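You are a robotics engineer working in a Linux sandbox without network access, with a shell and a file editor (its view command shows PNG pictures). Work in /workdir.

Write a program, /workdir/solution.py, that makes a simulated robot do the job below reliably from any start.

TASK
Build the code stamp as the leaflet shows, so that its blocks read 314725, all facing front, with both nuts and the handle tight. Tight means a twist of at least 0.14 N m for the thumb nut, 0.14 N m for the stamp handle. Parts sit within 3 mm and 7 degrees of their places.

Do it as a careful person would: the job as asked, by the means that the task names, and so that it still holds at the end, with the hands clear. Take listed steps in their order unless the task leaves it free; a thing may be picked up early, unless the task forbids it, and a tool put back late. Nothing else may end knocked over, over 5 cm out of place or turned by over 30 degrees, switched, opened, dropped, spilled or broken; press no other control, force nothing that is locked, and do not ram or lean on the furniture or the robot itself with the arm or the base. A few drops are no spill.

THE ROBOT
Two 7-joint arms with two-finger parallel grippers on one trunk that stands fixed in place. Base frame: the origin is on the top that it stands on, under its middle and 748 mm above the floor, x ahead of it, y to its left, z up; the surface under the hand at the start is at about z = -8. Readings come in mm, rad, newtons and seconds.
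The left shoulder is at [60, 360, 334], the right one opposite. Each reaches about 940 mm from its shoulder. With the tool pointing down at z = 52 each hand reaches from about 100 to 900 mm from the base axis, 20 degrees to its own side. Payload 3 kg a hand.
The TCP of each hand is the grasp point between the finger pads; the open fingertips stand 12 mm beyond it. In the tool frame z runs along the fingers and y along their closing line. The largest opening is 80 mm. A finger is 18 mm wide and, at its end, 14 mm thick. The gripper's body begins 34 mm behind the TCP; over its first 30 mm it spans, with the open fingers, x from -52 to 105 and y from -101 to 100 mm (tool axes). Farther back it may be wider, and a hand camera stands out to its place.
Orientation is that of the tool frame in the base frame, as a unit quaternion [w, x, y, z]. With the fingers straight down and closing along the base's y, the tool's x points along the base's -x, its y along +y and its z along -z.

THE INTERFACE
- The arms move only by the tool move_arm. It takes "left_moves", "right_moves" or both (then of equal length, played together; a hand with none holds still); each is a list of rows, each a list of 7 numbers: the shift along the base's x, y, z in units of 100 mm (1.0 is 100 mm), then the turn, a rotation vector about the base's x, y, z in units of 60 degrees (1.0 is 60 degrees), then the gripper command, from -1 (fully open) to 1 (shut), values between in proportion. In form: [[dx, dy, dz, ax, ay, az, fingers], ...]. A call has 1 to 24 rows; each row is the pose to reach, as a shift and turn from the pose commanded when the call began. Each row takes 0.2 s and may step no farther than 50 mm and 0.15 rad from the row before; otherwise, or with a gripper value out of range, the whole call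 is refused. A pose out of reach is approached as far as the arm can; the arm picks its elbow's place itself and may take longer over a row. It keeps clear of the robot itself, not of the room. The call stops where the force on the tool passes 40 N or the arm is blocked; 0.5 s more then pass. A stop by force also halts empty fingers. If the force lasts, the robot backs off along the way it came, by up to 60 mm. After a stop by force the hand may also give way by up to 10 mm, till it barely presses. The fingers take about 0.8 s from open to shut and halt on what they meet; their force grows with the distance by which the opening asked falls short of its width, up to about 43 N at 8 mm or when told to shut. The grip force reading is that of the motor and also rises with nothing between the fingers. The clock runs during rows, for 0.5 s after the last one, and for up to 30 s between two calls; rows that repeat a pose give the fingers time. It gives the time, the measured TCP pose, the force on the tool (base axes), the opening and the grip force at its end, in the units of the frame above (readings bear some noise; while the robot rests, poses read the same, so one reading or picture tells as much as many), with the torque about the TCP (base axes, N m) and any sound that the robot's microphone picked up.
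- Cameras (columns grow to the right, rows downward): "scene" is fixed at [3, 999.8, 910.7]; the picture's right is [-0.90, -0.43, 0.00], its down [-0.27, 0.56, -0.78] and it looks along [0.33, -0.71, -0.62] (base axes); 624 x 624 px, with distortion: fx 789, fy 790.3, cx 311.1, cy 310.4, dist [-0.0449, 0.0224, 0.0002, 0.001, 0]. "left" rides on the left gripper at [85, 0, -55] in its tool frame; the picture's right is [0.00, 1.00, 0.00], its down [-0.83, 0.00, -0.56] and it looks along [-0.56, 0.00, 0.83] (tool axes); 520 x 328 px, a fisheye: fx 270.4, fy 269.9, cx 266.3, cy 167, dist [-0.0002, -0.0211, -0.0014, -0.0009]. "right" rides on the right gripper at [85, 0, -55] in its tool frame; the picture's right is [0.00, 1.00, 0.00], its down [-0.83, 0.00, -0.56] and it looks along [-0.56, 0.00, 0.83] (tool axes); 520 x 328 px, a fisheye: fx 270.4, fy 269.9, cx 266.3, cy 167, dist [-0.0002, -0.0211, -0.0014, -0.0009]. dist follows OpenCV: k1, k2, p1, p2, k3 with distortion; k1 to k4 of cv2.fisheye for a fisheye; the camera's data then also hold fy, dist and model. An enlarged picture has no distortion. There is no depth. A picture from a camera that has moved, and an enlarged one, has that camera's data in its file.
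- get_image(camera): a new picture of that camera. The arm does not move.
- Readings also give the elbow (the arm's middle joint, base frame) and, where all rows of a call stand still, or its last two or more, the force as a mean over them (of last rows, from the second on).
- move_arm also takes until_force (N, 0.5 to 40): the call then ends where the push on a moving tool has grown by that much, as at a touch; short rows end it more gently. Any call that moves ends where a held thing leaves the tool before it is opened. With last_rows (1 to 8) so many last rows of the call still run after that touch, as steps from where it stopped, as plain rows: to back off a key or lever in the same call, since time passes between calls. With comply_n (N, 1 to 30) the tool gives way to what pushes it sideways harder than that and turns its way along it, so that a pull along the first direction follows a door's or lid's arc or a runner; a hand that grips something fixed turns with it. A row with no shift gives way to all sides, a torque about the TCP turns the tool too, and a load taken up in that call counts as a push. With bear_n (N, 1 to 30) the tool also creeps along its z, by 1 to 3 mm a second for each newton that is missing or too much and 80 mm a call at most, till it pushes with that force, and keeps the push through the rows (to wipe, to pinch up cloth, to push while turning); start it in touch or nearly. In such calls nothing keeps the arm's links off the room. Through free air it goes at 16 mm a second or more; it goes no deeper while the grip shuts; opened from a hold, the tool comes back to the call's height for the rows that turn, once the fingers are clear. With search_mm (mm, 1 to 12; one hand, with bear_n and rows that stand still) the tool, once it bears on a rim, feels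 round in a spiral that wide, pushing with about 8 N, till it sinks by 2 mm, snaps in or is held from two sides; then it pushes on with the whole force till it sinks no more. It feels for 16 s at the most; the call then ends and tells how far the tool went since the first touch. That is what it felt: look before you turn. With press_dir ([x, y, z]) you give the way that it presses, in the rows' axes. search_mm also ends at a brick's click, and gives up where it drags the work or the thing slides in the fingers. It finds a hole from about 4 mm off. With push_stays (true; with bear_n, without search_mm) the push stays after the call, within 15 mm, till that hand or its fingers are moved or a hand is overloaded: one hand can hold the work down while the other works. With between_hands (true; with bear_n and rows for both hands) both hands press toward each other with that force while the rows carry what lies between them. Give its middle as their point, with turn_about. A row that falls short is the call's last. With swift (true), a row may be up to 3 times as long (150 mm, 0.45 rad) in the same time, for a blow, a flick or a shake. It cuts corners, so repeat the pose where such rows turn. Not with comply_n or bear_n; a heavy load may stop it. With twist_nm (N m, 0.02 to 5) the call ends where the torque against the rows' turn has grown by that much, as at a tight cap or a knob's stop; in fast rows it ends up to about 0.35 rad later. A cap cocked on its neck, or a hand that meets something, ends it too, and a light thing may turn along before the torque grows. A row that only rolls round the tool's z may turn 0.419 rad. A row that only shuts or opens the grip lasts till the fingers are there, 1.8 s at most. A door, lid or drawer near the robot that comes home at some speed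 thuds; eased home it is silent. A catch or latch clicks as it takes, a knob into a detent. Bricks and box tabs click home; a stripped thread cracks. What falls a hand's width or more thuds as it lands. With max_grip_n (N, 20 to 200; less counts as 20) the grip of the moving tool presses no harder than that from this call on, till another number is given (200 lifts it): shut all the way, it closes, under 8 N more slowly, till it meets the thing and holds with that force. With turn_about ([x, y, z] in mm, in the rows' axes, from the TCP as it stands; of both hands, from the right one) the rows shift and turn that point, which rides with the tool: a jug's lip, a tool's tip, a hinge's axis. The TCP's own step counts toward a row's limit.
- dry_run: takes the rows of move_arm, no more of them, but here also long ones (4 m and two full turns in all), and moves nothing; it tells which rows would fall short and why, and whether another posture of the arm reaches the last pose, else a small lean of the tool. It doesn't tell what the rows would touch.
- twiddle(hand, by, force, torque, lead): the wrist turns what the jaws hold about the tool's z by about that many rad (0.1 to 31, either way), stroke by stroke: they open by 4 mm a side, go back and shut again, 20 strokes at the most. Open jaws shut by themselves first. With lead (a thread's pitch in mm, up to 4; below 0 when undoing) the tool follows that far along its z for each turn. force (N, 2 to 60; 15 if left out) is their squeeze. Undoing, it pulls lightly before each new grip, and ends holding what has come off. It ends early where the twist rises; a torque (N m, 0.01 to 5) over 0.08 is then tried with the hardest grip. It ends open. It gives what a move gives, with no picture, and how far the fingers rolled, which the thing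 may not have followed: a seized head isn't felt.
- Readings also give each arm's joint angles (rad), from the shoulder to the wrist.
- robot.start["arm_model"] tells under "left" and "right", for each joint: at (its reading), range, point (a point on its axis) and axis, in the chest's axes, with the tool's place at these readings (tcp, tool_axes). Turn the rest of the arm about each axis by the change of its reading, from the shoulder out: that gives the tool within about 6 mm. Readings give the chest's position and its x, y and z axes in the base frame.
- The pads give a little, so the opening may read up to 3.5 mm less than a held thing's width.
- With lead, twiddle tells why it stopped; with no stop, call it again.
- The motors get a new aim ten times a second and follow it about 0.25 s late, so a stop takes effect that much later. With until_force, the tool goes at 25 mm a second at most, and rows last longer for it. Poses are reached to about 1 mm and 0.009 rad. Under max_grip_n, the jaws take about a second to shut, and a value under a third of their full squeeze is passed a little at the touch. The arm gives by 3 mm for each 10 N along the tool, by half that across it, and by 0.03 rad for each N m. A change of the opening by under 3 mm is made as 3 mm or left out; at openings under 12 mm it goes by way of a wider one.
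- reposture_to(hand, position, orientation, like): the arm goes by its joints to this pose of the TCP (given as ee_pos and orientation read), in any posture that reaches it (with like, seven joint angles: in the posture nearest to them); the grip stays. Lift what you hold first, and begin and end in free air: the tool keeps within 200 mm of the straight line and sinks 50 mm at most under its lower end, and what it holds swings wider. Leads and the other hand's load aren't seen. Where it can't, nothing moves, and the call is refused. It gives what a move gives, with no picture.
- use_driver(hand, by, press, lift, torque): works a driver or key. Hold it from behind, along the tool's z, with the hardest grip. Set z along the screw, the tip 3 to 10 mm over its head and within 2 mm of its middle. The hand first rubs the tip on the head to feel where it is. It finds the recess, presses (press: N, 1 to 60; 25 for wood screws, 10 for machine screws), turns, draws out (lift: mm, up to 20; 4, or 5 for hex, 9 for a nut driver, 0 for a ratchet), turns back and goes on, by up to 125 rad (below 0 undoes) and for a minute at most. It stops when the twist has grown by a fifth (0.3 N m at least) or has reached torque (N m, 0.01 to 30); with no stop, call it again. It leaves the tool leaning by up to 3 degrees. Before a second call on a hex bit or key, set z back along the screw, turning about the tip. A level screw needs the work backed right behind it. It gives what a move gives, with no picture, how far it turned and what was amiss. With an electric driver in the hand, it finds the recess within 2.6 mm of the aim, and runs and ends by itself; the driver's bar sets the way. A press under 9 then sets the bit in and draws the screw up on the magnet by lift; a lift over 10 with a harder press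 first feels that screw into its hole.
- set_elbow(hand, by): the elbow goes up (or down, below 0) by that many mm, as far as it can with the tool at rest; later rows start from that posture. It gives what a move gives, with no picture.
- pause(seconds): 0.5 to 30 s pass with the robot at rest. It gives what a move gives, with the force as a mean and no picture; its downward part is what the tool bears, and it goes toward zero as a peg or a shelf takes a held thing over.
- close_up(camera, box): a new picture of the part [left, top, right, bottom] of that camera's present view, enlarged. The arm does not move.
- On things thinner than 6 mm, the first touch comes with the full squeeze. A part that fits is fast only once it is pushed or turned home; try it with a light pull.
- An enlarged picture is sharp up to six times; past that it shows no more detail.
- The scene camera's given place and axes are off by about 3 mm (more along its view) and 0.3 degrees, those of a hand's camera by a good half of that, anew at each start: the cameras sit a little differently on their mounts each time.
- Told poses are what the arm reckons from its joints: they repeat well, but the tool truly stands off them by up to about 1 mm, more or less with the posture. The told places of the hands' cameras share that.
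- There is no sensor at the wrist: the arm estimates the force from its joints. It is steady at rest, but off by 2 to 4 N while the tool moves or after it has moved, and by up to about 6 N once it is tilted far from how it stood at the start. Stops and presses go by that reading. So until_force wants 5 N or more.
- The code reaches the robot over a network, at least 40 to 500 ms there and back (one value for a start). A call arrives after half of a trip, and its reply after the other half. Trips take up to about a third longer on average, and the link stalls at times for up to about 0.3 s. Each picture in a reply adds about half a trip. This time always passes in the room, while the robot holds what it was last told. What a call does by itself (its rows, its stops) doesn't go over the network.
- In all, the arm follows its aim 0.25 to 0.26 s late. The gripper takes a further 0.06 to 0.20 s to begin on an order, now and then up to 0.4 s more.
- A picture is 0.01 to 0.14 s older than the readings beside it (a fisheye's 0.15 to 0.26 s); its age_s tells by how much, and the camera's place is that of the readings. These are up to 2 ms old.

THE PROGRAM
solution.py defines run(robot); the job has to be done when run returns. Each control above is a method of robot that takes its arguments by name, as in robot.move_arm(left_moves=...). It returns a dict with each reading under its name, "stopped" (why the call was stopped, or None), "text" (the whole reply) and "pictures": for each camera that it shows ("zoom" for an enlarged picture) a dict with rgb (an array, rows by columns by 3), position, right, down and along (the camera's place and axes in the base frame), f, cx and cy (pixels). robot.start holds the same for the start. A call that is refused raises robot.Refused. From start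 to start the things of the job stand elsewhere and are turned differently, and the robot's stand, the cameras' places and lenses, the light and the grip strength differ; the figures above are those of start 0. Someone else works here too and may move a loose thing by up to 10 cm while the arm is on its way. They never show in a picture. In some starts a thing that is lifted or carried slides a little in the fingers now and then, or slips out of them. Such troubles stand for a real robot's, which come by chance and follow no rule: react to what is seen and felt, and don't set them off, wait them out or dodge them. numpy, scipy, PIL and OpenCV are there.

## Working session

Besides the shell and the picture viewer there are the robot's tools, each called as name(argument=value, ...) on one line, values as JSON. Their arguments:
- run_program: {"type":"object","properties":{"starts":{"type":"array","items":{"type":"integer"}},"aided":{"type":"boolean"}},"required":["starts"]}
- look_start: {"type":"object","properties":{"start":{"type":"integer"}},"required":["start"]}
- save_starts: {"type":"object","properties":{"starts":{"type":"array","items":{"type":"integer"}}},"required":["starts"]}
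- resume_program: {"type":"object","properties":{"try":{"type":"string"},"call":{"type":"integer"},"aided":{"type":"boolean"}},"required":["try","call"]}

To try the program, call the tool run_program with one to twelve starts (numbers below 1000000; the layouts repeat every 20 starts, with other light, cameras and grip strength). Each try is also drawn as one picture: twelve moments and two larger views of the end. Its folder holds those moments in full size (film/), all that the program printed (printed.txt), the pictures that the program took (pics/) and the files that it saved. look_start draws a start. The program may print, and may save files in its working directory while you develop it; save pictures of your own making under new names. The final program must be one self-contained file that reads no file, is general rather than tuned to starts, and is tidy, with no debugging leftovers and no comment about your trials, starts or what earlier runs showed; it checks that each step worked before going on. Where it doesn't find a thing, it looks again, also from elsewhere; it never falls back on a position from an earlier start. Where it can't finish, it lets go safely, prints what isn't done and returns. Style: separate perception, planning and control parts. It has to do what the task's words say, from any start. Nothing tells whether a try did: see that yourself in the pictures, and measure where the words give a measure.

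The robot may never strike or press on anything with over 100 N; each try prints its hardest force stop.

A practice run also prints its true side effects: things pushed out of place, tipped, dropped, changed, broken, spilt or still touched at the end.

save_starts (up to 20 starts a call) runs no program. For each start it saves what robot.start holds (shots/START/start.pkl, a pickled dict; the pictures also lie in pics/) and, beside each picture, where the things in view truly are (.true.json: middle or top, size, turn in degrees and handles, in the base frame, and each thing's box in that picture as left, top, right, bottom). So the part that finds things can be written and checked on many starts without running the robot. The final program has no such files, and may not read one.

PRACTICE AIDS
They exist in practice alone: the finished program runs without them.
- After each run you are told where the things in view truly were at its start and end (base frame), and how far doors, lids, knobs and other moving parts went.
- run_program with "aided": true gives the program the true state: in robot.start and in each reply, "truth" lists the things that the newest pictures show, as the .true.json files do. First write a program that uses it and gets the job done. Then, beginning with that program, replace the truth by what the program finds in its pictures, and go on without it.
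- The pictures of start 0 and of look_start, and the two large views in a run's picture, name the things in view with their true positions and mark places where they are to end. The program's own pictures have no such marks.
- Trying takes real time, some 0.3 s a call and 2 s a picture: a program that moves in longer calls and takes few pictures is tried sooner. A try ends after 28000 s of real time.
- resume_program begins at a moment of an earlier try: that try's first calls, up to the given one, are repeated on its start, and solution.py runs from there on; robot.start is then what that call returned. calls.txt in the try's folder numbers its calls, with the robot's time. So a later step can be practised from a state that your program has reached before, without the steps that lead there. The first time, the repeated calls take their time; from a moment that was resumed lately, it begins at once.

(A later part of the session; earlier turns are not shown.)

```bash
cd /workdir && cat src/40_planning.py src/50_control.py
```

```text
# ----------------------------------------------------------------------------
# Planning
# ----------------------------------------------------------------------------

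MOST_LEAN = 68.0
ALL_SLANTS = range(-175, 181, 5)

# With the TCP here, either upper arm stands upright and can turn about itself while the hand rests.
HUB = np.array([360.0, 0.0, 200.0])
HUB_JOINTS = [0.87, 0.0, 0.0, 2.48, 0.0, 0.69, -0.69]


def tool_axes(yaw, lean=0.0):
    """Fingers down, camera looking along `yaw`; a positive lean lifts the camera's side."""
    return turn("z", yaw) @ turn("y", lean) @ DOWN


def split_axes(R):
    """A tool orientation as its yaw and its lean (a rotation vector in the yawed axes)."""
    lean = swing(-UP, R[:, 2]) if R[2, 2] > -1 + 1e-10 else np.eye(3)
    yawed = lean.T @ R @ DOWN
    return heading(yawed[:, 0]), yawed.T @ to_rotvec(lean)


def easy_yaw(arm, pose):
    """The yaw that puts the last joint in the middle of its range, at the place of a pose."""
    return heading(pose([0, 0, -WRIST]) - arm.shoulder) + 45 * arm.sense


def sweep(arm, start, end):
    """Waypoints from one pose to another: round the shoulder, and within the wrist's range."""
    ends = []
    for pose, roll in ((start, arm.roll if start.gap_to(arm.aim)[1] < 1 else 0), (end, 0)):
        reach = pose.p - arm.shoulder
        yaw, lean = split_axes(pose.R)
        easy = easy_yaw(arm, pose) + roll
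        ends.append([np.hypot(*reach[:2]), heading(reach), pose.p[2], easy + wrap(yaw - easy), *lean])
    ends = np.array(ends)
    count = 1 + int(max(start.gap_to(end)[0] / 70, start.gap_to(end)[1] / 30, np.ptp(ends[:, 3]) / 30))
    return [Pose(turn("z", yaw) @ from_rotvec(lean) @ DOWN,
                 arm.shoulder + turn("z", azimuth) @ [radius, 0, 0]).at_height(z)
            for radius, azimuth, z, yaw, *lean in np.linspace(*ends, count + 1)[1:]]


def paced(waypoints, step):
    """Rows along the waypoints, at most `step` mm apart, that start and end gently."""
    moves = [a.step_to(b) for a, b in pairwise(waypoints)]
    lengths = [max(np.linalg.norm(m[:3]) / step, np.linalg.norm(m[3:]) / 0.135, 1e-6) for m in moves]
    marks = np.r_[0, np.cumsum(lengths)]
    speeds = np.r_[0.3, 0.7, np.ones(max(0, int(np.ceil(marks[-1] - 2)))), 0.7, 0.3]
    rows = []
    for done in np.cumsum(speeds) / speeds.sum() * marks[-1]:
        k = min(np.searchsorted(marks, done, "right") - 1, len(moves) - 1)
        rows.append(waypoints[k].nudged(moves[k] * (done - marks[k]) / lengths[k]))
    return rows


def arm_points(arm, tool):
    """Points on the wrist and the lower forearm for a pose of the tool, with the elbow up."""
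    flange = wrist = tool([0, 0, -WRIST])
    for _ in range(3):
        span = np.clip(np.linalg.norm(wrist - arm.shoulder), 100, UPPER_ARM + FOREARM - 1)
        along = unit(wrist - arm.shoulder)
        foot = (span ** 2 + UPPER_ARM ** 2 - FOREARM ** 2) / (2 * span)
        elbow = arm.shoulder + foot * along + np.sqrt(UPPER_ARM ** 2 - foot ** 2) * unit(UP - along[2] * along)
        forearm = unit(elbow - wrist)
        axis = unit(np.cross(forearm, tool.R[:, 2]))
        wrist = flange + 88 * np.cross(tool.R[:, 2], axis)
    centres = [wrist + side * axis + up * forearm for side, up in
               ((-10, 0), (30, 0), (75, 0), (65, 60), (45, 120), (10, 180), (0, 240))]
    return (np.array([*centres, (wrist + flange) / 2])[:, None] + 60 * LOWER_BALL).reshape(-1, 3)


class Terrain:
    """A height map of the bench and the parts on it; and columns (place, radius) to keep out of."""

    HALF = 700

    def __init__(self, frame, things, columns):
        self.frame, self.columns, self.grown = frame, columns, {}
        hulls = [frame.local(pose(hull)) for pose, shape in things for hull in shape.hulls]
        self.heights = np.full((2 * self.HALF, 2 * self.HALF), TABLE_Z, np.float32)
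        for hull in sorted(hulls, key=lambda hull: hull[:, 2].max()):
            outline = cv2.convexHull(np.int32(np.round(hull[:, :2]) + self.HALF))
            cv2.fillConvexPoly(self.heights, outline, float(hull[:, 2].max()))

    def room(self, points, margin):
        """How far points are above all that lies within `margin` mm of them."""
        if margin not in self.grown:
            self.grown[margin] = cv2.dilate(self.heights, disc(margin))
        local = self.frame.local(points)
        cells = np.clip(np.round(local[:, :2]).astype(int) + self.HALF, 0, 2 * self.HALF - 1)
        return (local[:, 2] - self.grown[margin][cells[:, 1], cells[:, 0]]).min()

    def slack(self, arm, tool, opening, margin):
        """How far the robot could sink from a pose before it comes too close to something."""
        hand = tool(HAND_POINTS)
        if any(np.linalg.norm((hand - place)[:, :2], axis=1).min() < radius for place, radius in self.columns):
            return -np.inf
        return min(self.room(tool(finger_points(opening)), margin) - 1.0,
                   self.room(hand, margin + 3) - 3.0,
                   self.room(arm_points(arm, tool), 12) - 5.0)

    def admits(self, arm, tool, opening, margin):
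        return self.room(tool(HAND_POINTS[::7]), margin + 3) > 3 and self.slack(arm, tool, opening, margin) > 0


def clear_of(frame, tool, load=()):
    """The pose, raised if need be so that hand and load pass over anything loose on the board."""
    lowest = frame.local(tool(np.vstack([HAND_POINTS, finger_points(80), *load])))[:, 2].min()
    return tool.raised(max(0.0, CLEAR_Z - lowest))


def routes(arm, terrain, start, end, load=()):
    """Lists of waypoints up from one pose, over the bench and down to another.

    The first goes directly; the second turns the hand over the frame, where there is most room.
    """
    def over_frame(pose):
        swung = heading(terrain.frame.p - arm.shoulder) - heading(pose.p - arm.shoulder)
        return Pose(turn("z", swung) @ pose.R, terrain.frame.p).at_height(pose.p[2])

    first, last = (clear_of(terrain.frame, pose, load) for pose in (start, end))
    steep = []
    for stops in ([first, last], [first, over_frame(first), over_frame(last), last]):
        path = [clear_of(terrain.frame, pose, load) for a, b in pairwise(stops) for pose in sweep(arm, a, b)]
        lifts = [max(0.0, -terrain.slack(arm, pose, 80, 12), *(10 - terrain.room(pose(points), 15) for points in load))
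                 for pose in path]
        if max(lifts) < 150:
            steep.append([first, *(pose.raised(lift) for pose, lift in zip(path, lifts)), end])
        if max(lifts) < 40:
            yield steep.pop()
    yield from steep


def hardship(arm, tool):
    """How near a pose brings the wrist to the ends of the arm's reach or to the other arm's base."""
    flange = tool([0, 0, -WRIST])[:2]
    outward = flange - arm.shoulder[:2]
    reach = np.linalg.norm(outward)
    room = min(np.linalg.norm(flange - back * outward / reach - arm.shoulder[:2] * [1, -1]) for back in (0, 88))
    excess = np.maximum([reach - 750, 345 - reach, 250 - room], 0) / [35, 20, 35]
    return np.inf if excess.max() > 2.3 else excess @ excess


def strain(arm, tool):
    """How awkward a pose is for an arm; infinite where it can't be taken."""
    roll = abs(wrap(split_axes(tool.R)[0] - easy_yaw(arm, tool)))
    lean = angle_between(tool.R[:, 2], -UP)
    return np.inf if roll > 158 or lean > MOST_LEAN else (roll / 110) ** 2 + (lean / 50) ** 2 + hardship(arm, tool)


def viewpoints(arm, terrain, target, stances, skew):
    """Poses of the tool for a look at a target, the easiest first, all turned by `skew` degrees.

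    A stance is the camera's distance, its slant from the vertical and the tool's lean.
    """
    poses = []
    for (distance, slant, lean), aside in product(stances, (0, 50, 25, -25, 75, 100, -50, 130, -80, 155, 180)):
        yaw = heading(target - arm.shoulder) + arm.sense * aside + skew
        R = tool_axes(yaw, lean)
        eye = target + turn("z", yaw) @ turn("y", -slant) @ (UP * distance)
        pose = clear_of(terrain.frame, Pose(R, eye - R @ arm.mount.p))
        if hardship(arm, pose) < np.inf and terrain.admits(arm, pose, 80, 6):
            poses.append(pose)
    return sorted(poses, key=lambda pose: round(hardship(arm, pose)))


def peering(arm, tool, point):
    """The pose shifted level, so that the camera sees a point past the fingers and their load."""
    offset, sight = point - tool(arm.mount.p), tool.R @ [-0.32, 0, 1]
    return tool.shifted(offset - sight * offset[2] / sight[2])


def way_out(tool):
    """The steepest direction in which the fingers can leave a part without touching it."""
    return unit(UP - tool.R[2, 1] * tool.R[:, 1])


@dataclass(eq=False)
class Grip:
    """A way to hold a part: the tool's pose in the part's frame. Taken askew, it is wider by `play`."""

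    tool: Pose
    width: float
    cost: float
    play: float = 0.0

    @property
    def opening(self):
        return self.width + self.play + 12

    @property
    def slanted(self):
        return self.tool.tilt < 175


@dataclass
class Transfer:
    """A part is taken by a grip and put in a pose: its place in the stamp, or one on the board."""

    grip: Grip
    target: Pose
    final: bool
    cost: float


def square_grips(part, slants):
    """Grips with the pads flat on the part; a fallen part may also be taken a little above its middle."""
    lifts = (0, 3.5) if part.pose.tilt > 45 else (0,)
    for (angle, width), slant in product(part.kind.sides, slants):
        R = tool_axes(angle - 90, slant)
        slope = part.pose.R[2] @ R[:, 1]
        for (rank, (height, depth)), lift in product(enumerate(part.kind.holds), lifts):
            cost = rank + lift / 2 + (width < part.kind.sides[0][1]) + (slope / 0.1) ** 2
            yield Grip(Pose(R, UP * height + lift * part.pose.R[2] - depth * R[:, 2]), width, cost)


def rough_grips(part):
    """Grips that do to get a part out of a tight corner: up to 30 degrees askew, or the plate by its stud."""
    if part.kind is PLATES:
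        yield from (Grip(Pose(tool_axes(yaw), UP * (FINGER_TIP + 1.5)), 8, 3, 1) for yaw in ALL_ROUND)
        return
    spot = UP * part.kind.holds[0][0]
    normals = np.array([turn("z", angle)[:, 0] for angle, _ in part.kind.sides])
    for yaw, lean, roll in product(ALL_ROUND, range(-45, 46, 15), (0, -12, 12, -24, 24)):
        R = part.pose.R.T @ tool_axes(yaw, lean) @ turn("x", roll)
        side = np.argmax(normals @ R[:, 1])
        skew, width = angle_between(normals[side], R[:, 1]), part.kind.sides[side][1]
        if skew < 31:
            for rank, depth in enumerate((7, 11, 14)):
                yield Grip(Pose(R, spot - depth * R[:, 2]), width, 3 + 2 * rank + (skew / 10) ** 2, 1 + skew // 4)


def free_grips(arm, terrain, part, grips, margin):
    """Those of the grips that the hand has room for on a part as it lies, the best first."""
    rated = [replace(grip, cost=grip.cost + strain(arm, part.pose @ grip.tool))
             for grip in grips if grip.cost < 40 and part.pose.R[2] @ grip.tool.R[:, 2] < 0]
    for grip in sorted(rated, key=lambda grip: grip.cost):
        if grip.cost < 40 and terrain.admits(arm, part.pose @ grip.tool, grip.opening, margin):
            yield grip


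def final_transfers(arm, terrain, part, margin):
    """Ways to take a part straight to its place."""
    targets = [terrain.frame @ part.place @ Pose(turn("z", spin)) for spin in SPINS[part.kind]]
    grips = [grip for grip in square_grips(part, (0, 15, -15, 25, -25))
             if grip.width == part.kind.sides[0][1] and part.pose.tilt < 25]
    for grip in islice(free_grips(arm, terrain, part, grips, margin), 80):
        costs = [strain(arm, target @ grip.tool) + grip.slanted / 2 for target in targets]
        for k in np.argsort(costs)[:3]:
            if costs[k] < np.inf and all(terrain.admits(arm, targets[k] @ grip.tool, gap, 1)
                                         for gap in (grip.width, grip.opening)):
                yield Transfer(grip, targets[k], True, grip.cost + costs[k])


def stage(up):
    """By the direction in a part that points up: 0 if it stands, 1 if it is on its side, 2 if on its head."""
    return round(angle_between(up, UP) / 90)


def on_floor(shape, R):
    """The pose in which a shape so turned touches the level z = 0 with its middle over the origin."""
    return Pose(R, UP * resting_height(shape, R) - R @ shape.middle)


def floor_gap(pose, grip):
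    """How far a part has to be raised from a pose for the hand on it to clear the level z = 0."""
    tool = pose @ grip.tool
    return max(0, 1.5 - tool(finger_points(grip.opening))[:, 2].min(), 3.5 - tool(HAND_POINTS)[:, 2].min())


def landings(kind, grip, wanted):
    """Poses over the level z = 0 from which a held part settles at the stage wanted; with costs, the best first."""
    held, found = DOWN @ grip.tool.R.T, []
    for up, topple in kind.faces:
        tip = to_rotvec(swing(held @ up, UP))
        for ease in {0, topple / 2, topple}:
            if stage(up) == wanted and 0 <= np.degrees(np.linalg.norm(tip)) - ease < MOST_LEAN:
                pose = on_floor(kind.shape, from_rotvec(tip - unit(tip) * np.radians(ease)) @ held)
                drop, lean = floor_gap(pose, grip), 180 - (pose @ grip.tool).tilt
                if drop <= max(topple / 7, grip.play):
                    found.append((pose.raised(drop), ease / 20 + drop / 2 + (lean / 70) ** 2))
    return sorted(found, key=lambda landing: landing[1])


@lru_cache(maxsize=1)
def clearings(terrain, kind):
    """Spots on the bare board with room for a part and the fingers round it, the handiest first."""
    half = max(45, kind.shape.radius + 15)
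    patch = Box([-half, -45, 0], [half, 45, 0]).surface(5.0)
    spots = [np.array([x, y, BOARD_Z]) for x, y in product(range(-330, 331, 30), (-80, -40, 0, 40, 75, 95, 115))
             if abs(x) + half < BOARD.high[0]]
    spots.sort(key=lambda spot: np.linalg.norm((terrain.frame(spot) - HUB)[:2]) + 5 * max(0, spot[1] - 75))
    return [terrain.frame(spot) for spot in spots if terrain.room(terrain.frame(patch + spot), 1) > -1]


def placings(terrain, kind, pose):
    """A pose over the level z = 0, carried to each clearing and turned all round; with costs, the best first."""
    found = []
    for yaw in ALL_ROUND:
        turned = Pose(turn("z", yaw)) @ pose
        askew = 0 if kind.pitch else min(abs(wrap(turned.yaw + spin - terrain.frame.yaw)) for spin in SPINS[kind])
        if kind is not PLATES or askew < 12:
            found += [(turned.shifted(spot), rank / 10 + askew / 90) for rank, spot in enumerate(clearings(terrain, kind))]
    return sorted(found, key=lambda placing: placing[1])


def set_downs(arm, terrain, grip, targets):
    """Ways to let a held part go in those of the targets (pose, cost) that the hand has room for."""
    for target, cost in targets:
        tool = target @ grip.tool
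        if terrain.admits(arm, tool, grip.opening, 6) and strain(arm, tool) < np.inf:
            yield Transfer(grip, target, False, grip.cost + cost + strain(arm, tool))


def set_downs_at(arm, terrain, kind, grip, wanted):
    """Ways to let a held part go in a clearing, at the stage wanted."""
    for pose, cost in landings(kind, grip, wanted)[:2]:
        targets = ((target, cost + extra) for target, extra in placings(terrain, kind, pose))
        yield from islice(set_downs(arm, terrain, grip, targets), 24)


def raising_grips(part, grips):
    """Those of the grips by which a part can be put a stage nearer upright, the best first; and that stage."""
    wanted = max(0, stage(part.pose.R[2]) - 1)
    rated = [(grip.cost + found[0][1], grip) for grip in grips if (found := landings(part.kind, grip, wanted))]
    return [grip for _, grip in sorted(rated, key=lambda entry: entry[0])][:24], wanted


def raisings(arm, terrain, part, margin):
    """Ways to move a part to a clearing and stand it there, or at least turn it from its head on its side."""
    grips, wanted = raising_grips(part, free_grips(arm, terrain, part, square_grips(part, ALL_SLANTS), margin))
    return islice((transfer for grip in grips for transfer in set_downs_at(arm, terrain, part.kind, grip, wanted)), 200)


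def shifts(arm, terrain, part, margin):
    """Ways to move a part as it lies to a clearing where the hand has room to go on with it."""
    kind, R = part.kind, part.pose.R
    flat = replace(part, pose=on_floor(kind.shape, swing(R @ max((up for up, _ in kind.faces), key=R[2].dot), UP) @ R))
    onward, wanted = raising_grips(flat, [grip for grip in square_grips(flat, ALL_SLANTS)
                                          if grip.cost < 8 and floor_gap(flat.pose, grip) == 0])
    onward = list(islice((grip for grip in onward if any(set_downs_at(arm, terrain, kind, grip, wanted))), 8))
    targets = ((target, cost + next_step.cost) for target, cost in placings(terrain, kind, flat.pose)
               for next_step in islice((step for grip in onward for step in set_downs(arm, terrain, grip, [(target, 0)])), 1))
    targets = list(islice(targets, 48))
    grips = free_grips(arm, terrain, part, [*square_grips(part, ALL_SLANTS), *rough_grips(part)], margin)
    for grip in islice(grips, 24):
        drop = floor_gap(flat.pose, grip)
        if drop < 4:
            yield from set_downs(arm, terrain, grip, [(target.raised(drop), cost + drop) for target, cost in targets])


# Ways to move a part with the room (mm) that they leave round the fingers, in order of preference.
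TACTICS = [(final_transfers, 6), (final_transfers, 3), (raisings, 4), (shifts, 4),
           (final_transfers, 1), (raisings, 1), (shifts, 1)]


# ----------------------------------------------------------------------------
# Control
# ----------------------------------------------------------------------------

class Setback(Exception):
    """A step didn't work out; it may be tried again."""


class Defeat(Exception):
    """The job can't be finished."""


class Link:
    """The robot and its newest readings."""

    def __init__(self, robot):
        self.robot, self.reading = robot, robot.start

    def call(self, control, **arguments):
        try:
            reply = getattr(self.robot, control)(**arguments)
        except self.robot.Refused as refusal:
            raise Setback(f"{control} was refused: {refusal}") from refusal
        if "left_ee_pos" in reply:
            self.reading = reply
        return reply


class Arm:
    """One arm with its gripper and camera. Keeps track of the pose last commanded."""

    def __init__(self, link, side):
        self.link, self.side = link, side
        self.sense = -1 if side == "left" else 1
        start = link.robot.start
        self.model = start["arm_model"][side]
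        self.shoulder = np.array(start["chest position"]) + self.model["point"][0]
        self.rest = Pose(tool_axes(0), [400, -390 * self.sense, 620])
        self.hub = Pose(tool_axes(90 * self.sense), HUB)
        self.offset = np.zeros(3)   # where this arm finds things, against where the other does
        self.lens = start["pictures"][side]
        self.mount = self.pose.inverse() @ camera_pose(self.lens)
        self.correction, self.white = Pose(), np.ones(3)
        self.aim, self.aim_checks = self.pose, 3
        self.opening = 80.0

    def read(self, name):
        return np.array(self.link.reading[f"{self.side}_{name}"], float)

    @property
    def pose(self):
        w, x, y, z = self.read("orientation")
        return Pose(Rotation.from_quat([x, y, z, w]).as_matrix(), self.read("ee_pos"))

    @property
    def gap(self):
        return float(self.read("finger_gap"))

    @property
    def force(self):
        return self.read("ft_force")

    @property
    def roll(self):
        """How far (degrees of yaw) the last joint is from the middle of its range."""
        return -self.sense * np.degrees(self.read("joint angles")[6] - np.mean(self.model["range"][6]))

    @property
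    def twist(self):
        """How far (degrees) the upper arm is turned about itself."""
        return abs(np.degrees(self.read("joint angles")[2]))

    def rows(self, poses):
        steps = [self.aim.step_to(pose) / np.repeat([100, np.pi / 3], 3) for pose in poses]
        return {f"{self.side}_moves": [[*map(float, step), 1 - self.opening / 40] for step in steps]}

    def lose_aim(self):
        self.aim, self.aim_checks = self.pose, 0

    def follow(self, poses, **options):
        """Goes through the poses, one row each; gives the reason for a stop, or None."""
        for first in range(0, len(poses), 20):
            batch = poses[first:first + 20]
            stopped = self.link.call("move_arm", **self.rows(batch), **options)["stopped"]
            distance, angle = batch[-1].gap_to(self.pose)
            if stopped or "bear_n" in options or distance > 8 or angle > 3:
                self.lose_aim()
                return stopped or (None if "bear_n" in options else "fell short")
            self.aim = batch[-1]
            if not options:
                self.aim_checks += 1
                self.aim = self.aim.nudged(self.aim.step_to(self.pose) / min(self.aim_checks, 6))
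        return None

    def move(self, *waypoints, step=40.0):
        """Moves through free air."""
        stopped = self.follow(paced([self.aim, *waypoints], step))
        if stopped:
            raise Setback(f"the {self.side} arm was stopped: {stopped}")

    def feel(self, target, force, step):
        """Creeps towards a pose until something is touched; gives how far short it stopped."""
        move = self.aim.step_to(target)
        count = 1 + int(np.linalg.norm(move[:3]) / step)
        self.follow([self.aim.nudged(move * (k + 1) / count) for k in range(count)], until_force=force)
        return self.pose.gap_to(target)[0]

    def reaches(self, waypoints):
        thinned = waypoints[::-1 - len(waypoints) // 24][::-1]
        return "fall short" not in self.link.call("dry_run", **self.rows(thinned))["text"]

    def raise_elbow(self):
        """Brings the elbow back over the line from shoulder to wrist, from which it drifts at work."""
        self.link.call("set_elbow", hand=self.side, by=200.0)
        self.lose_aim()

    def untwist(self):
        """Takes up the plain posture at the hub, from a pose in free air near it."""
        self.raise_elbow()
        x, y, z, w = Rotation.from_matrix(self.hub.R).as_quat().tolist()
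        self.link.call("reposture_to", hand=self.side, position=HUB.tolist(), orientation=[w, x, y, z], like=HUB_JOINTS)
        self.lose_aim()

    def set_opening(self, opening):
        self.opening = float(np.clip(opening, 0, 80))
        self.link.call("move_arm", **self.rows([self.aim]))

    def twiddle(self, turns, pitch, **options):
        """Screws what is between the fingers; gives the turns made and the reason for a stop."""
        reply = self.link.call("twiddle", hand=self.side, by=float(2 * np.pi * turns), lead=pitch, **options)
        self.lose_aim()
        self.opening = self.gap
        return reply["fingers rolled"] / (2 * np.pi), reply["stopped"]

    def turn_against(self, torque):
        """Turns the hand slowly clockwise, up to a torque; gives whether that was reached."""
        poses = [self.aim @ Pose(turn("z", degrees)) for degrees in range(3, 55, 3)]
        return "torque grew" in (self.follow(poses, twist_nm=torque) or "")

    def holds(self, grip):
        return self.opening == 0 and grip.width - 4 - grip.play < self.gap < grip.width + 3 + grip.play

    def look(self, points):
        """An enlarged picture of the given points, taken at rest."""
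        self.link.call("pause", seconds=0.5)
        local = (self.pose @ self.mount).local(points)
        radial = np.linalg.norm(local[:, :2], axis=1, keepdims=True)
        pixels = self.lens["f"] * np.arctan2(radial, local[:, 2:]) * local[:, :2] / np.maximum(radial, 1e-6)
        pixels += [self.lens["cx"], self.lens["cy"]]
        size = np.array(self.lens["rgb"].shape[1::-1])
        low = np.clip(pixels.min(0), 0, size - 80)
        high = np.clip(pixels.max(0), low + 30, size)
        data = self.link.call("close_up", camera=self.side, box=[*map(int, low), *map(int, high)])
        data = data["pictures"]["zoom"]
        return Picture(data, camera_pose(data) @ self.correction, self.pose, self.gap, self.white)
```

```bash
cd /workdir && sed -n 1,290p src/60_job.py
```

```text
# ----------------------------------------------------------------------------
# The job
# ----------------------------------------------------------------------------

ATTEMPTS = 16
SEATED = 2.0    # the most that a part in its place may seem to stand too high

# Torques (N m) as the wrist estimates them: well over the 0.14 asked for, as that estimate is rough.
SEATING_TORQUE, FINAL_TORQUE = 0.26, 0.42

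# The plate overhangs the blocks, so one nut screwed home alone levers it off the other post.
# Screwed parts are first run down to this height over their seats, and tightened afterwards.
SLACK = 0.8

# Camera stances (distance, slant, lean) for pictures of the board, of one part and of the stamp.
WIDE = [(330, 30, 0), (330, 15, 15), (330, 42, -12), (400, 42, -12)]
CLOSE = [(150, 28, 0), (175, 40, -8), (210, 48, -15), (190, 10, 20)]
OVERHEAD = [(210, 25, 0), (240, 15, 10)]

# The middles of the stretches of board that one wide picture covers, in the frame's axes.
TILES = [(x, y) for y in (0, 120, -110) for x in (0, -240, 240)]


def surround(shape, pose, margin=12.0):
    """Points that enclose a shape with some room to spare."""
    return pose(shape.middle + (shape.corners - shape.middle) * (1 + margin / shape.radius))


def tile_at(x, y):
    return Box([x - 150, y - 125, TABLE_Z], [x + 150, y + 125, 40])


class Cell:
    """The robot at the bench: moves one arm at a time over it and keeps the bench's map true."""

    def __init__(self, robot):
        link = Link(robot)
        self.arms = [Arm(link, "left"), Arm(link, "right")]
        self.arm, self.bench = self.arms[1], None
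        self.load = None        # the part in the fingers and the grip on it
        self.last_seen = None   # where the part being fitted was last
        self.shunned = None     # an arm that couldn't get at it
        self.frame_in_doubt = False
        self.rng = np.random.default_rng(0)     # so that a second attempt differs from the first

    def terrain(self, but=()):
        frame = self.bench.frame
        columns = [(arm.shoulder, 100) for arm in self.arms] + [(np.zeros(3), 75)]
        return Terrain(frame, [(frame, BENCH), *self.bench.things(but)], columns)

    def load_points(self):
        return [self.load[1].tool.local(self.load[0].shape.corners)] if self.load else []

    def way(self, pose, terrain, after=()):
        """Waypoints to a pose, following on those given, that the arm can take; or None."""
        arm = self.arm
        paths = routes(arm, terrain, after[-1] if after else arm.aim, pose, self.load_points())
        return next((path for path in paths if arm.reaches([*after, *path])), None)

    def go(self, pose):
        """Moves to a pose: over the bench once that is known, and straight and high up before."""
        arm = self.arm
        path = self.way(pose, self.terrain()) if self.bench else [arm.aim.at_height(max(arm.aim.p[2], 320)), pose]
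        if path is None:
            raise Setback("there is no clear way for the arm")
        arm.move(*path, step=25.0 if self.load else 40.0)

    def untangle(self, tolerated=45):
        """Near its base an arm twists up and runs out of joint travel; this undoes that."""
        arm = self.arm
        if arm.twist >= tolerated:
            try:
                self.go(arm.hub)
            except Setback:
                arm.follow(paced([arm.aim, arm.aim.at_height(HUB[2] + 50)], 40))
            arm.untwist()

    def use(self, arm):
        """Parks the arm at work and takes the other."""
        if arm is not self.arm:
            self.untangle()
            self.go(self.arm.rest)
            self.arm.raise_elbow()
            if self.bench:
                self.bench.move_frame(self.bench.frame.shifted(arm.offset - self.arm.offset))
            self.arm = arm
            self.untangle(tolerated=0)

    def find_frame(self):
        """The frame's rough pose, from above the space in front of the robot."""
        arm = self.arm
        arm.set_opening(80)
        for x, y in ((300, 0), (300, 120), (300, -120), (400, 0), (220, 0)):
            centre, above = np.array([x, y, 25.0]), Pose(tool_axes(0), [max(x - 50, 250), y, 320])
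            self.go(above)
            frame = find_frame(arm.look(centre + [[-130, -230, 0], [-130, 230, 0], [160, 0, 0]]), centre)
            if frame is not None:
                return frame
        raise Setback("the stamp frame wasn't found")

    def refind_frame(self):
        """Measures the frame afresh, as the board that it sits on may have been shifted."""
        bench, old = self.bench, self.bench.frame
        self.arm.set_opening(80)
        pictures = [self.view(old.p, surround(FRAME, old, 40), OVERHEAD)]
        pictures.append(self.view(old.p, surround(FRAME, old, 40), OVERHEAD, pictures))
        frame, quality = measure_stamp(pictures, old, bench.fitted)
        if quality > PLAUSIBLE:
            bench.move_frame(frame)
        self.frame_in_doubt = False

    def calibrate(self):
        """Finds how the camera sits on the hand: from four sides of the frame, and by a touch."""
        arm, frame = self.arm, self.bench.frame
        arm.correction, pictures = Pose(), []
        arm.set_opening(80)
        self.untangle()
        for yaw in (0, 60, 120, 180):
            self.go(Pose(tool_axes(frame.yaw + 90 + arm.sense * yaw), frame([0, 0, 85])))
            pictures.append(arm.look(np.vstack([frame(FRAME.corners), arm.pose([[0, 55, -12], [0, -55, -12]])])))
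        frame, support, mount = fit(FRAME, frame, pictures, stiffness(3, (0.15, 0.15, 1)), 6, calibrate=True)
        if support < PLAUSIBLE:
            raise Setback("the stamp frame isn't seen clearly")
        arm.white = board_white(pictures[0], frame)

        arm.set_opening(0)
        top = Pose(tool_axes(frame.yaw + 90 + arm.sense * 90), frame([0, 0, FINGER_TIP]))
        self.go(top.raised(10))
        if arm.feel(top.raised(-6), force=7, step=0.8) < 1:
            raise Setback("the stamp frame wasn't felt")
        error = arm.pose.p[2] - top.p[2]
        arm.move(top.raised(80))
        arm.set_opening(80)
        arm.correction = mount @ Pose(p=(arm.mount @ mount).R.T @ [0, 0, -error])
        self.bench.move_frame(frame.raised(error))

    def view(self, target, points, stances, unlike=()):
        """A picture of the points round a target, from another side than the pictures `unlike`."""
        arm, terrain = self.arm, self.terrain()
        others = [(pose, shape) for pose, shape in self.bench.things() if shape.distance(pose.local(target)) > 3]

        def hidden(pose):
            sight = unit(pose(arm.mount.p) - target)
            return any(shape.blocks(place.local([target]), sight[None] @ place.R)[0] for place, shape in others)

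        def fresh(pose):
            return all(angle_between(pose(arm.mount.p) - target, seen.camera.p - target) > 17 for seen in unlike)

        self.untangle()
        poses = viewpoints(arm, terrain, target, stances, self.rng.uniform(-10, 10))
        for pose in islice(filter(fresh, sorted(poses, key=hidden)), 24):
            if path := self.way(pose, terrain):
                arm.move(*path)
                return arm.look(points)
        self.shunned = arm
        raise Setback(f"the {arm.side} camera can't get a view")

    def survey(self, x, y, unlike=()):
        """Looks for parts on a stretch of the board; gives the picture."""
        frame, tile = self.bench.frame, tile_at(x, y)
        self.arm.set_opening(80)
        picture = self.view(frame([x, y, BOARD_Z]), frame(tile.hulls[0]), WIDE, unlike)
        self.bench.survey(picture, tile)
        return picture

    def inspect(self, part, sighting):
        """Measures a part that has been sighted; gives whether it is really there."""
        bench, near = self.bench, sighting(part.shape.middle)
        self.use(self.arm_for(near, part))
        bench.presume(part, sighting)
        points = np.vstack([surround(part.shape, part.pose, 22), near + 34 * LOWER_BALL, near + 28 * UP])
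        stances = [(distance + 40 * (part.kind is PLATES), *angles) for distance, *angles in CLOSE]
        pictures = [self.view(near, points, stances)]
        pictures.append(self.view(near, points, stances, pictures))
        pose, quality = measure(part, pictures, part.pose, bench.level, bench.things(but=[part]))
        if part.digit and pose.tilt < 30:
            digit, forward, score = max((read_block(picture, pose) for picture in pictures), key=lambda read: read[2])
            quality *= digit == part.digit and score > LEGIBLE
            pose = pose @ Pose(turn("z", 0 if forward else 180))
        if quality < PLAUSIBLE:
            bench.forget(part)
            return False
        bench.pin(part, pose)
        self.last_seen = part.middle
        return True

    def arm_for(self, place, part):
        """The arm that best gets at a place; if it can be, one that also reaches the part's goal."""
        def leeway(arm, point):
            reach = np.linalg.norm((point - arm.shoulder)[:2])
            return min(reach - 310, 920 - reach)

        arms = [arm for arm in self.arms if arm is not self.shunned]
        arms = [arm for arm in arms if min(leeway(arm, place), leeway(arm, self.bench.goal(part).p)) > 0] or arms
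        if self.arm in arms and leeway(self.arm, place) > 60:
            return self.arm
        return max(arms, key=lambda arm: leeway(arm, place))

    def find(self, part):
        """Finds and measures a part: outwards from where it was last seen, then from other sides."""
        bench = self.bench
        near = np.clip(bench.frame.local(self.last_seen)[:2], [-300, -100], [300, 120])
        seen = {tile: [] for tile in sorted([tuple(near), *TILES], key=lambda tile: np.linalg.norm(tile - near))}
        for tile in list(seen) * 2:
            self.use(self.arm_for(bench.frame([*tile, 0]), part))
            seen[tile].append(self.survey(*tile, seen[tile]))
            while sightings := bench.candidates(part, tile_at(*tile)):
                if self.inspect(part, sightings[0]):
                    return
        raise Defeat(f"the {part.name} wasn't found")


class Assembly(Cell):
    """Puts the stamp together, part by part."""

    def __init__(self, robot):
        super().__init__(robot)
        self.tight = set()

    def prepare(self):
        """Finds the frame, calibrates both cameras on it and takes stock of the parts."""
        left, right = self.arms
        self.use(left)
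        self.bench = Bench(self.find_frame())
        self.calibrate()
        self.survey(240, 0)
        by_left = self.bench.frame.p
        self.use(right)
        self.calibrate()
        right.offset = self.bench.frame.p - by_left
        self.survey(0, 0)
        self.survey(-240, 0)
        return True

    def first_reachable(self, transfers, part):
        """The cheapest transfer, give or take a little, that the arm can carry out."""
        arm, terrain = self.arm, self.terrain(but=[part])
        transfers = sorted(transfers, key=lambda transfer: transfer.cost + self.rng.uniform(0, 0.3))
        picks, places = {}, 0
        for transfer in transfers:
            pick = arm.aim if self.load else part.pose @ transfer.grip.tool
            attitude = pick.R.tobytes()
            if attitude not in picks and len(picks) < 12:
                picks[attitude] = self.way(pick, terrain)
            if picks.get(attitude) and places < 12:
                places += 1
                if self.way(transfer.target @ transfer.grip.tool, terrain, picks[attitude]):
                    return transfer
        return None

    def plan(self, part):
        """Straight to the part's place if there is a way, else to a clearing first."""
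        self.untangle()
        arm, terrain = self.arm, self.terrain(but=[part])
        for tactic, margin in TACTICS:
            if transfer := self.first_reachable(tactic(arm, terrain, part, margin), part):
                self.shunned = None
                return transfer
        self.shunned = arm
        raise Setback(f"the {arm.side} hand finds no way to move it")

    def reach_round(self, part, grip):
        """Brings the open fingers round a part, after a last look at it."""
        arm, bench = self.arm, self.bench
        arm.set_opening(grip.opening)
        for tolerance in (1.2, 1.8, 2.5):
            tool = part.pose @ grip.tool
            self.go(clear_of(bench.frame, tool.shifted(30 * way_out(tool))))
            picture = arm.look(surround(part.shape, part.pose))
            pose, quality = remeasure(part, picture, part.pose, bench.things(but=[part]))
            if quality < PLAUSIBLE or part.pose.gap_to(pose)[1] > 6:
                raise Setback("it isn't where it was")
            shift = pose.p - part.pose.p
            steady = np.linalg.norm(shift) < tolerance
            bench.pin(part, part.pose.shifted(shift / 2 if steady else shift))
            if steady:
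                break
        else:
            raise Setback("its place can't be made out")
        tool = part.pose @ grip.tool
        arm.follow(paced([arm.aim, tool.shifted(30 * way_out(tool)), tool], 8), until_force=8)
        if arm.pose.gap_to(tool)[0] > 2.5:
            raise Setback("the fingers met something on the way down")

    def pick(self, part, grip):
        arm = self.arm
        self.reach_round(part, grip)
        self.load = part, replace(grip, tool=part.pose.inverse() @ arm.pose)
```

```bash
cd /workdir && sed -n 291,580p src/60_job.py
```

```text
        arm.set_opening(0)
        self.bench.forget(part)
        self.check_hold()
        arm.move(arm.aim.raised(12), step=3)

    def check_hold(self):
        if not self.arm.holds(self.load[1]):
            raise Setback("it isn't between the fingers")

    def measure_load(self):
        """Looks how the part sits in the fingers now."""
        part, grip = self.load
        self.check_hold()
        picture = self.arm.look(surround(part.shape, (self.arm.pose @ grip.tool.inverse()).raised(-4), 16))
        held, quality = measure_held(part, picture, grip.tool.inverse(), self.bench.things(but=[part]))
        if quality < PLAUSIBLE:
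            raise Setback("it doesn't sit in the fingers as it should")
        grip.tool = held.inverse()

    def measure_seat(self, tool):
        """Looks again at what the held part goes onto, from beside the pose in which it is let go."""
        arm, bench, (part, grip) = self.arm, self.bench, self.load
        frame, above = bench.frame, clear_of(bench.frame, tool, self.load_points())
        if part.kind.pitch:
            thread = THREADS[part.place.p[0]]
            self.go(peering(arm, above, frame(thread.middle)))
            found, quality = measure_thread(thread, arm.look(surround(thread, frame, 20)), frame)
        else:
            self.go(above.shifted(45 * frame.R[:, 1]))
            hiders = [*bench.things(but=[FRAME, part]), (arm.pose @ grip.tool.inverse(), part.shape)]
            prior = stiffness((2, 2, 0.05), (0.02, 0.02, 0.2))
            found, quality, _ = fit(FRAME, frame, [arm.look(frame(FRAME.corners))], prior, 3, None, hiders)
        if quality < (CONVINCING if part.kind.pitch else 0.3):
            self.frame_in_doubt = True
            raise Setback("the frame isn't where it was")
        bench.move_frame(found)

    def let_go(self):
        arm, (part, grip) = self.arm, self.load
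        self.bench.pin(part, arm.pose @ grip.tool.inverse())
        self.last_seen = part.middle
        arm.set_opening(grip.opening)
        self.load = None

    def back_off(self):
        arm, frame = self.arm, self.bench.frame
        if clear_of(frame, arm.aim.raised(-40)).p[2] > arm.aim.p[2] - 39:
            free = arm.aim.shifted(30 * way_out(arm.aim))
            arm.move(free, clear_of(frame, free), step=15)

    def set_down(self, target):
        """Lowers the held part onto the board; with more room if it isn't seen how it is held."""
        arm, grip = self.arm, self.load[1]
        doubt = 1 + grip.play / 2
        self.go((target @ grip.tool).raised(30))
        try:
            self.measure_load()
        except Setback:
            self.check_hold()
            doubt = 8
        tool = target @ grip.tool
        arm.move(tool.raised(6 + 2 * doubt), step=8)
        arm.feel(tool.raised(-doubt), force=6, step=1.5)
        self.let_go()
        self.back_off()

    def insert(self, target):
        """Lowers the held part into its place; feels round a little if it lands on a rim."""
        arm, (part, grip) = self.arm, self.load
        bench, entry = self.bench, part.kind.entry
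        spin = bench.goal(part).inverse() @ target
        self.measure_seat(target @ grip.tool)
        self.go((bench.goal(part) @ spin @ grip.tool).raised(entry + 8))
        for offset in ((0, 0), (0, 0), (0.9, 0), (-0.9, 0), (0, 0.9), (0, -0.9)):
            self.measure_load()
            tool = bench.goal(part) @ Pose(p=[*offset, 0]) @ spin @ grip.tool
            arm.move(tool.raised(entry + 2), step=2)
            short = arm.feel(tool.raised(-2), force=6, step=1.1) - 2
            self.check_hold()
            if short < (entry - 1.5 if part.kind.pitch else 1.5):
                return self.let_go()
            arm.move(arm.aim.at_height(tool.p[2] + entry + 8), step=4)
        raise Setback("it doesn't go into its place")

    def thread_height(self, part):
        """How high a screwed part still stands over its seat, from a look between the fingers."""
        goal = self.bench.goal(part)
        guess = Pose(part.pose.R, goal.p).at_height(part.pose.p[2])
        picture = self.arm.look(surround(part.shape, guess))
        pose, quality = measure_on_axis(part, picture, guess, self.bench.things(but=[part]))
        if quality < PLAUSIBLE:
            raise Setback("it isn't seen on its thread")
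        self.bench.pin(part, pose)
        return pose.p[2] - goal.p[2]

    def run_down(self, part):
        """Screws the part between the open fingers down until it nearly touches the plate."""
        pitch, stopped = part.kind.pitch, None
        for _ in range(8):
            height = self.thread_height(part)
            if height < (SEATED if stopped else SLACK + 0.4):
                return
            if stopped:
                raise Setback(f"it doesn't run down its thread: {stopped}")
            turns, stopped = self.arm.twiddle(min((height - SLACK) / pitch, 2.4), pitch, torque=SEATING_TORQUE)
            self.bench.pin(part, part.pose.raised(-turns * pitch))
        raise Setback("it doesn't follow its thread")

    def tighten(self, part):
        """Turns a screwed part until it is felt to seat, nips it up and looks that it is home."""
        self.regrip(part)
        arm, start, opening = self.arm, self.arm.aim, self.arm.opening
        for attempt in range(4):
            if attempt or part not in self.tight:
                arm.twiddle(1.4, part.kind.pitch, torque=SEATING_TORQUE)
                arm.move(*sweep(arm, arm.aim, start))
            arm.set_opening(0)
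            seated = arm.turn_against(SEATING_TORQUE)
            arm.turn_against(FINAL_TORQUE)
            arm.set_opening(opening)
            if seated:
                break
        else:
            raise Setback("it doesn't come tight")
        if self.thread_height(part) > SEATED:
            raise Setback("it jams short of its seat")
        self.back_off()
        self.tight.add(part)
        return True

    def regrip(self, part):
        """Brings the open fingers round a part that sits on its thread."""
        self.use(self.arm_for(part.middle, part))
        self.untangle()
        terrain = self.terrain(but=[part])
        self.bench.pin(part, Pose(self.bench.frame.R, part.pose.p))
        for grip in islice(free_grips(self.arm, terrain, part, square_grips(part, [0]), 1), 8):
            if self.way(part.pose @ grip.tool, terrain):
                return self.reach_round(part, grip)
        self.shunned = self.arm
        raise Setback("the hand can't get at it")

    def sits(self, part, pose, high=SEATED):
        """Whether a pose is the part's place, or at most `high` mm above it."""
        goal = self.bench.goal(part)
        spins = [goal @ Pose(turn("z", spin)) for spin in SPINS[part.kind]]
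        angle = pose.tilt if part.kind.pitch else min(spin.gap_to(pose)[1] for spin in spins)
        return np.linalg.norm((pose.p - goal.p)[:2]) < 2.5 and -2.5 < pose.p[2] - goal.p[2] < high and angle < 6

    def seen_in_place(self, part, picture):
        """The part's pose if the picture shows it in its place and the right way round, else None."""
        pose, quality = remeasure(part, picture, part.pose, self.bench.things(but=[part]))
        if part.digit:
            *reading, score = read_block(picture, pose)
            quality *= reading == [part.digit, True] or score < LEGIBLE
        return pose if quality > PLAUSIBLE and self.sits(part, pose) else None

    def confirm(self, part):
        pose = self.seen_in_place(part, self.arm.look(surround(part.shape, part.pose)))
        if pose is None:
            raise Setback("it isn't seen in its place")
        self.bench.fix(part, pose)

    def proofread(self):
        """Looks over the row of blocks once more before the plate hides it."""
        frame = self.bench.frame
        self.arm.set_opening(80)
        picture = self.view(frame(15 * UP), surround(FRAME, frame), OVERHEAD)
        for part in [part for part in self.bench.fitted if self.seen_in_place(part, picture) is None]:
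            self.bench.doubt(part)
        return True

    def put_aside(self):
        """Sets the held part down on the board: in good order, or else just as it is held."""
        arm, (part, grip), terrain = self.arm, self.load, self.terrain()
        arm.move(clear_of(self.bench.frame, arm.aim, self.load_points()), step=10)
        held = arm.aim @ grip.tool.inverse()
        transfers = (self.first_reachable(set_downs_at(arm, terrain, part.kind, grip, wanted), part) for wanted in range(3))
        transfer = next(filter(None, transfers), None)
        spot = min(clearings(terrain, part.kind), key=lambda spot: np.linalg.norm(spot - held.p), default=None)
        if spot is None:
            raise Defeat(f"there is no room to put the {part.name} down")
        lowest = np.vstack([held(part.shape.corners), arm.aim(finger_points(grip.opening))])[:, 2].min()
        self.set_down(transfer.target if transfer else Pose(held.R, spot).raised(held.p[2] - lowest))

    def recover(self):
        """Gets the hand empty and clear of the work after a setback."""
        arm = self.arm
        for _ in range(4):
            try:
                arm.lose_aim()
                if self.load and arm.holds(self.load[1]):
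                    self.put_aside()
                elif self.load:
                    self.last_seen = arm.pose.p
                    arm.set_opening(max(arm.gap, self.load[1].width) + 8)
                    self.load = None
                return self.back_off()
            except Setback as setback:
                print(f"While clearing the hand: {setback}")
        if self.load:
            raise Defeat(f"the {self.load[0].name} can't be put down")

    def install(self, part):
        """Takes a part one step nearer to its place; gives whether it has got there."""
        threaded = part.kind.pitch > 0
        self.find(part)
        if self.sits(part, part.pose, part.kind.entry if threaded else SEATED):
            if not threaded:
                self.bench.fix(part, part.pose)
                return True
            self.regrip(part)
        else:
            transfer = self.plan(part)
            self.pick(part, transfer.grip)
            if not transfer.final:
                self.set_down(transfer.target)
                return False
            self.insert(transfer.target)
            if threaded and (transfer.grip.slanted or hardship(self.arm, self.arm.aim) > 0.5):
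                self.back_off()
                self.regrip(part)
        if threaded:
            self.run_down(part)
        self.back_off()
        self.confirm(part)
        return True

    def persist(self, step, *parts):
        """Repeats a step until it has worked."""
        title = " ".join([step.__name__, *(f"the {part.name}" for part in parts)])
        self.last_seen = next((part.middle for part in parts if part.pose is not None), HUB)
        self.shunned = None
        for _ in range(ATTEMPTS):
            try:
                if self.frame_in_doubt:
                    self.refind_frame()
                if step(*parts):
                    return
            except (Setback, ValueError, cv2.error) as setback:
                print(f"Trying to {title}: {setback}")
                if self.bench:
                    self.recover()
        raise Defeat(f"all attempts to {title} failed")

    def build(self):
        self.persist(self.prepare)
        *blocks, plate, left_nut, right_nut, handle = self.bench.wanted
        for block in blocks:
            self.persist(self.install, block)
        self.persist(self.proofread)
        for part in (*blocks, plate, left_nut, right_nut):
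            if part not in self.bench.fitted:
                self.persist(self.install, part)
        for nut in (right_nut, left_nut, right_nut):
            self.persist(self.tighten, nut)
        self.persist(self.install, handle)
        self.persist(self.tighten, handle)

    def undone(self):
        """What is still to do, in words."""
        if self.bench is None:
            return ["no part is fitted"]
        return [f"the {part.name} isn't {'tight' if part in self.bench.fitted else 'fitted'}"
                for part in self.bench.wanted if part not in (self.tight if part.kind.pitch else self.bench.fitted)]

    def withdraw(self):
        """Leaves the hands empty and away from the work."""
        if self.load:
            self.arm.feel(self.arm.aim.at_height(self.bench.level), force=6, step=2)
            self.let_go()
        if self.bench:
            self.back_off()
        self.untangle()
        self.go(self.arm.rest)


def run(robot):
    assembly = Assembly(robot)
    for stage in (assembly.build, assembly.withdraw):
        try:
            stage()
        except Exception as reason:
            print(f"Stopped: {reason}.")
    undone = assembly.undone()
    print(f"Not done: {'; '.join(undone)}." if undone else f"The stamp is built and reads {CODE}.")
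```

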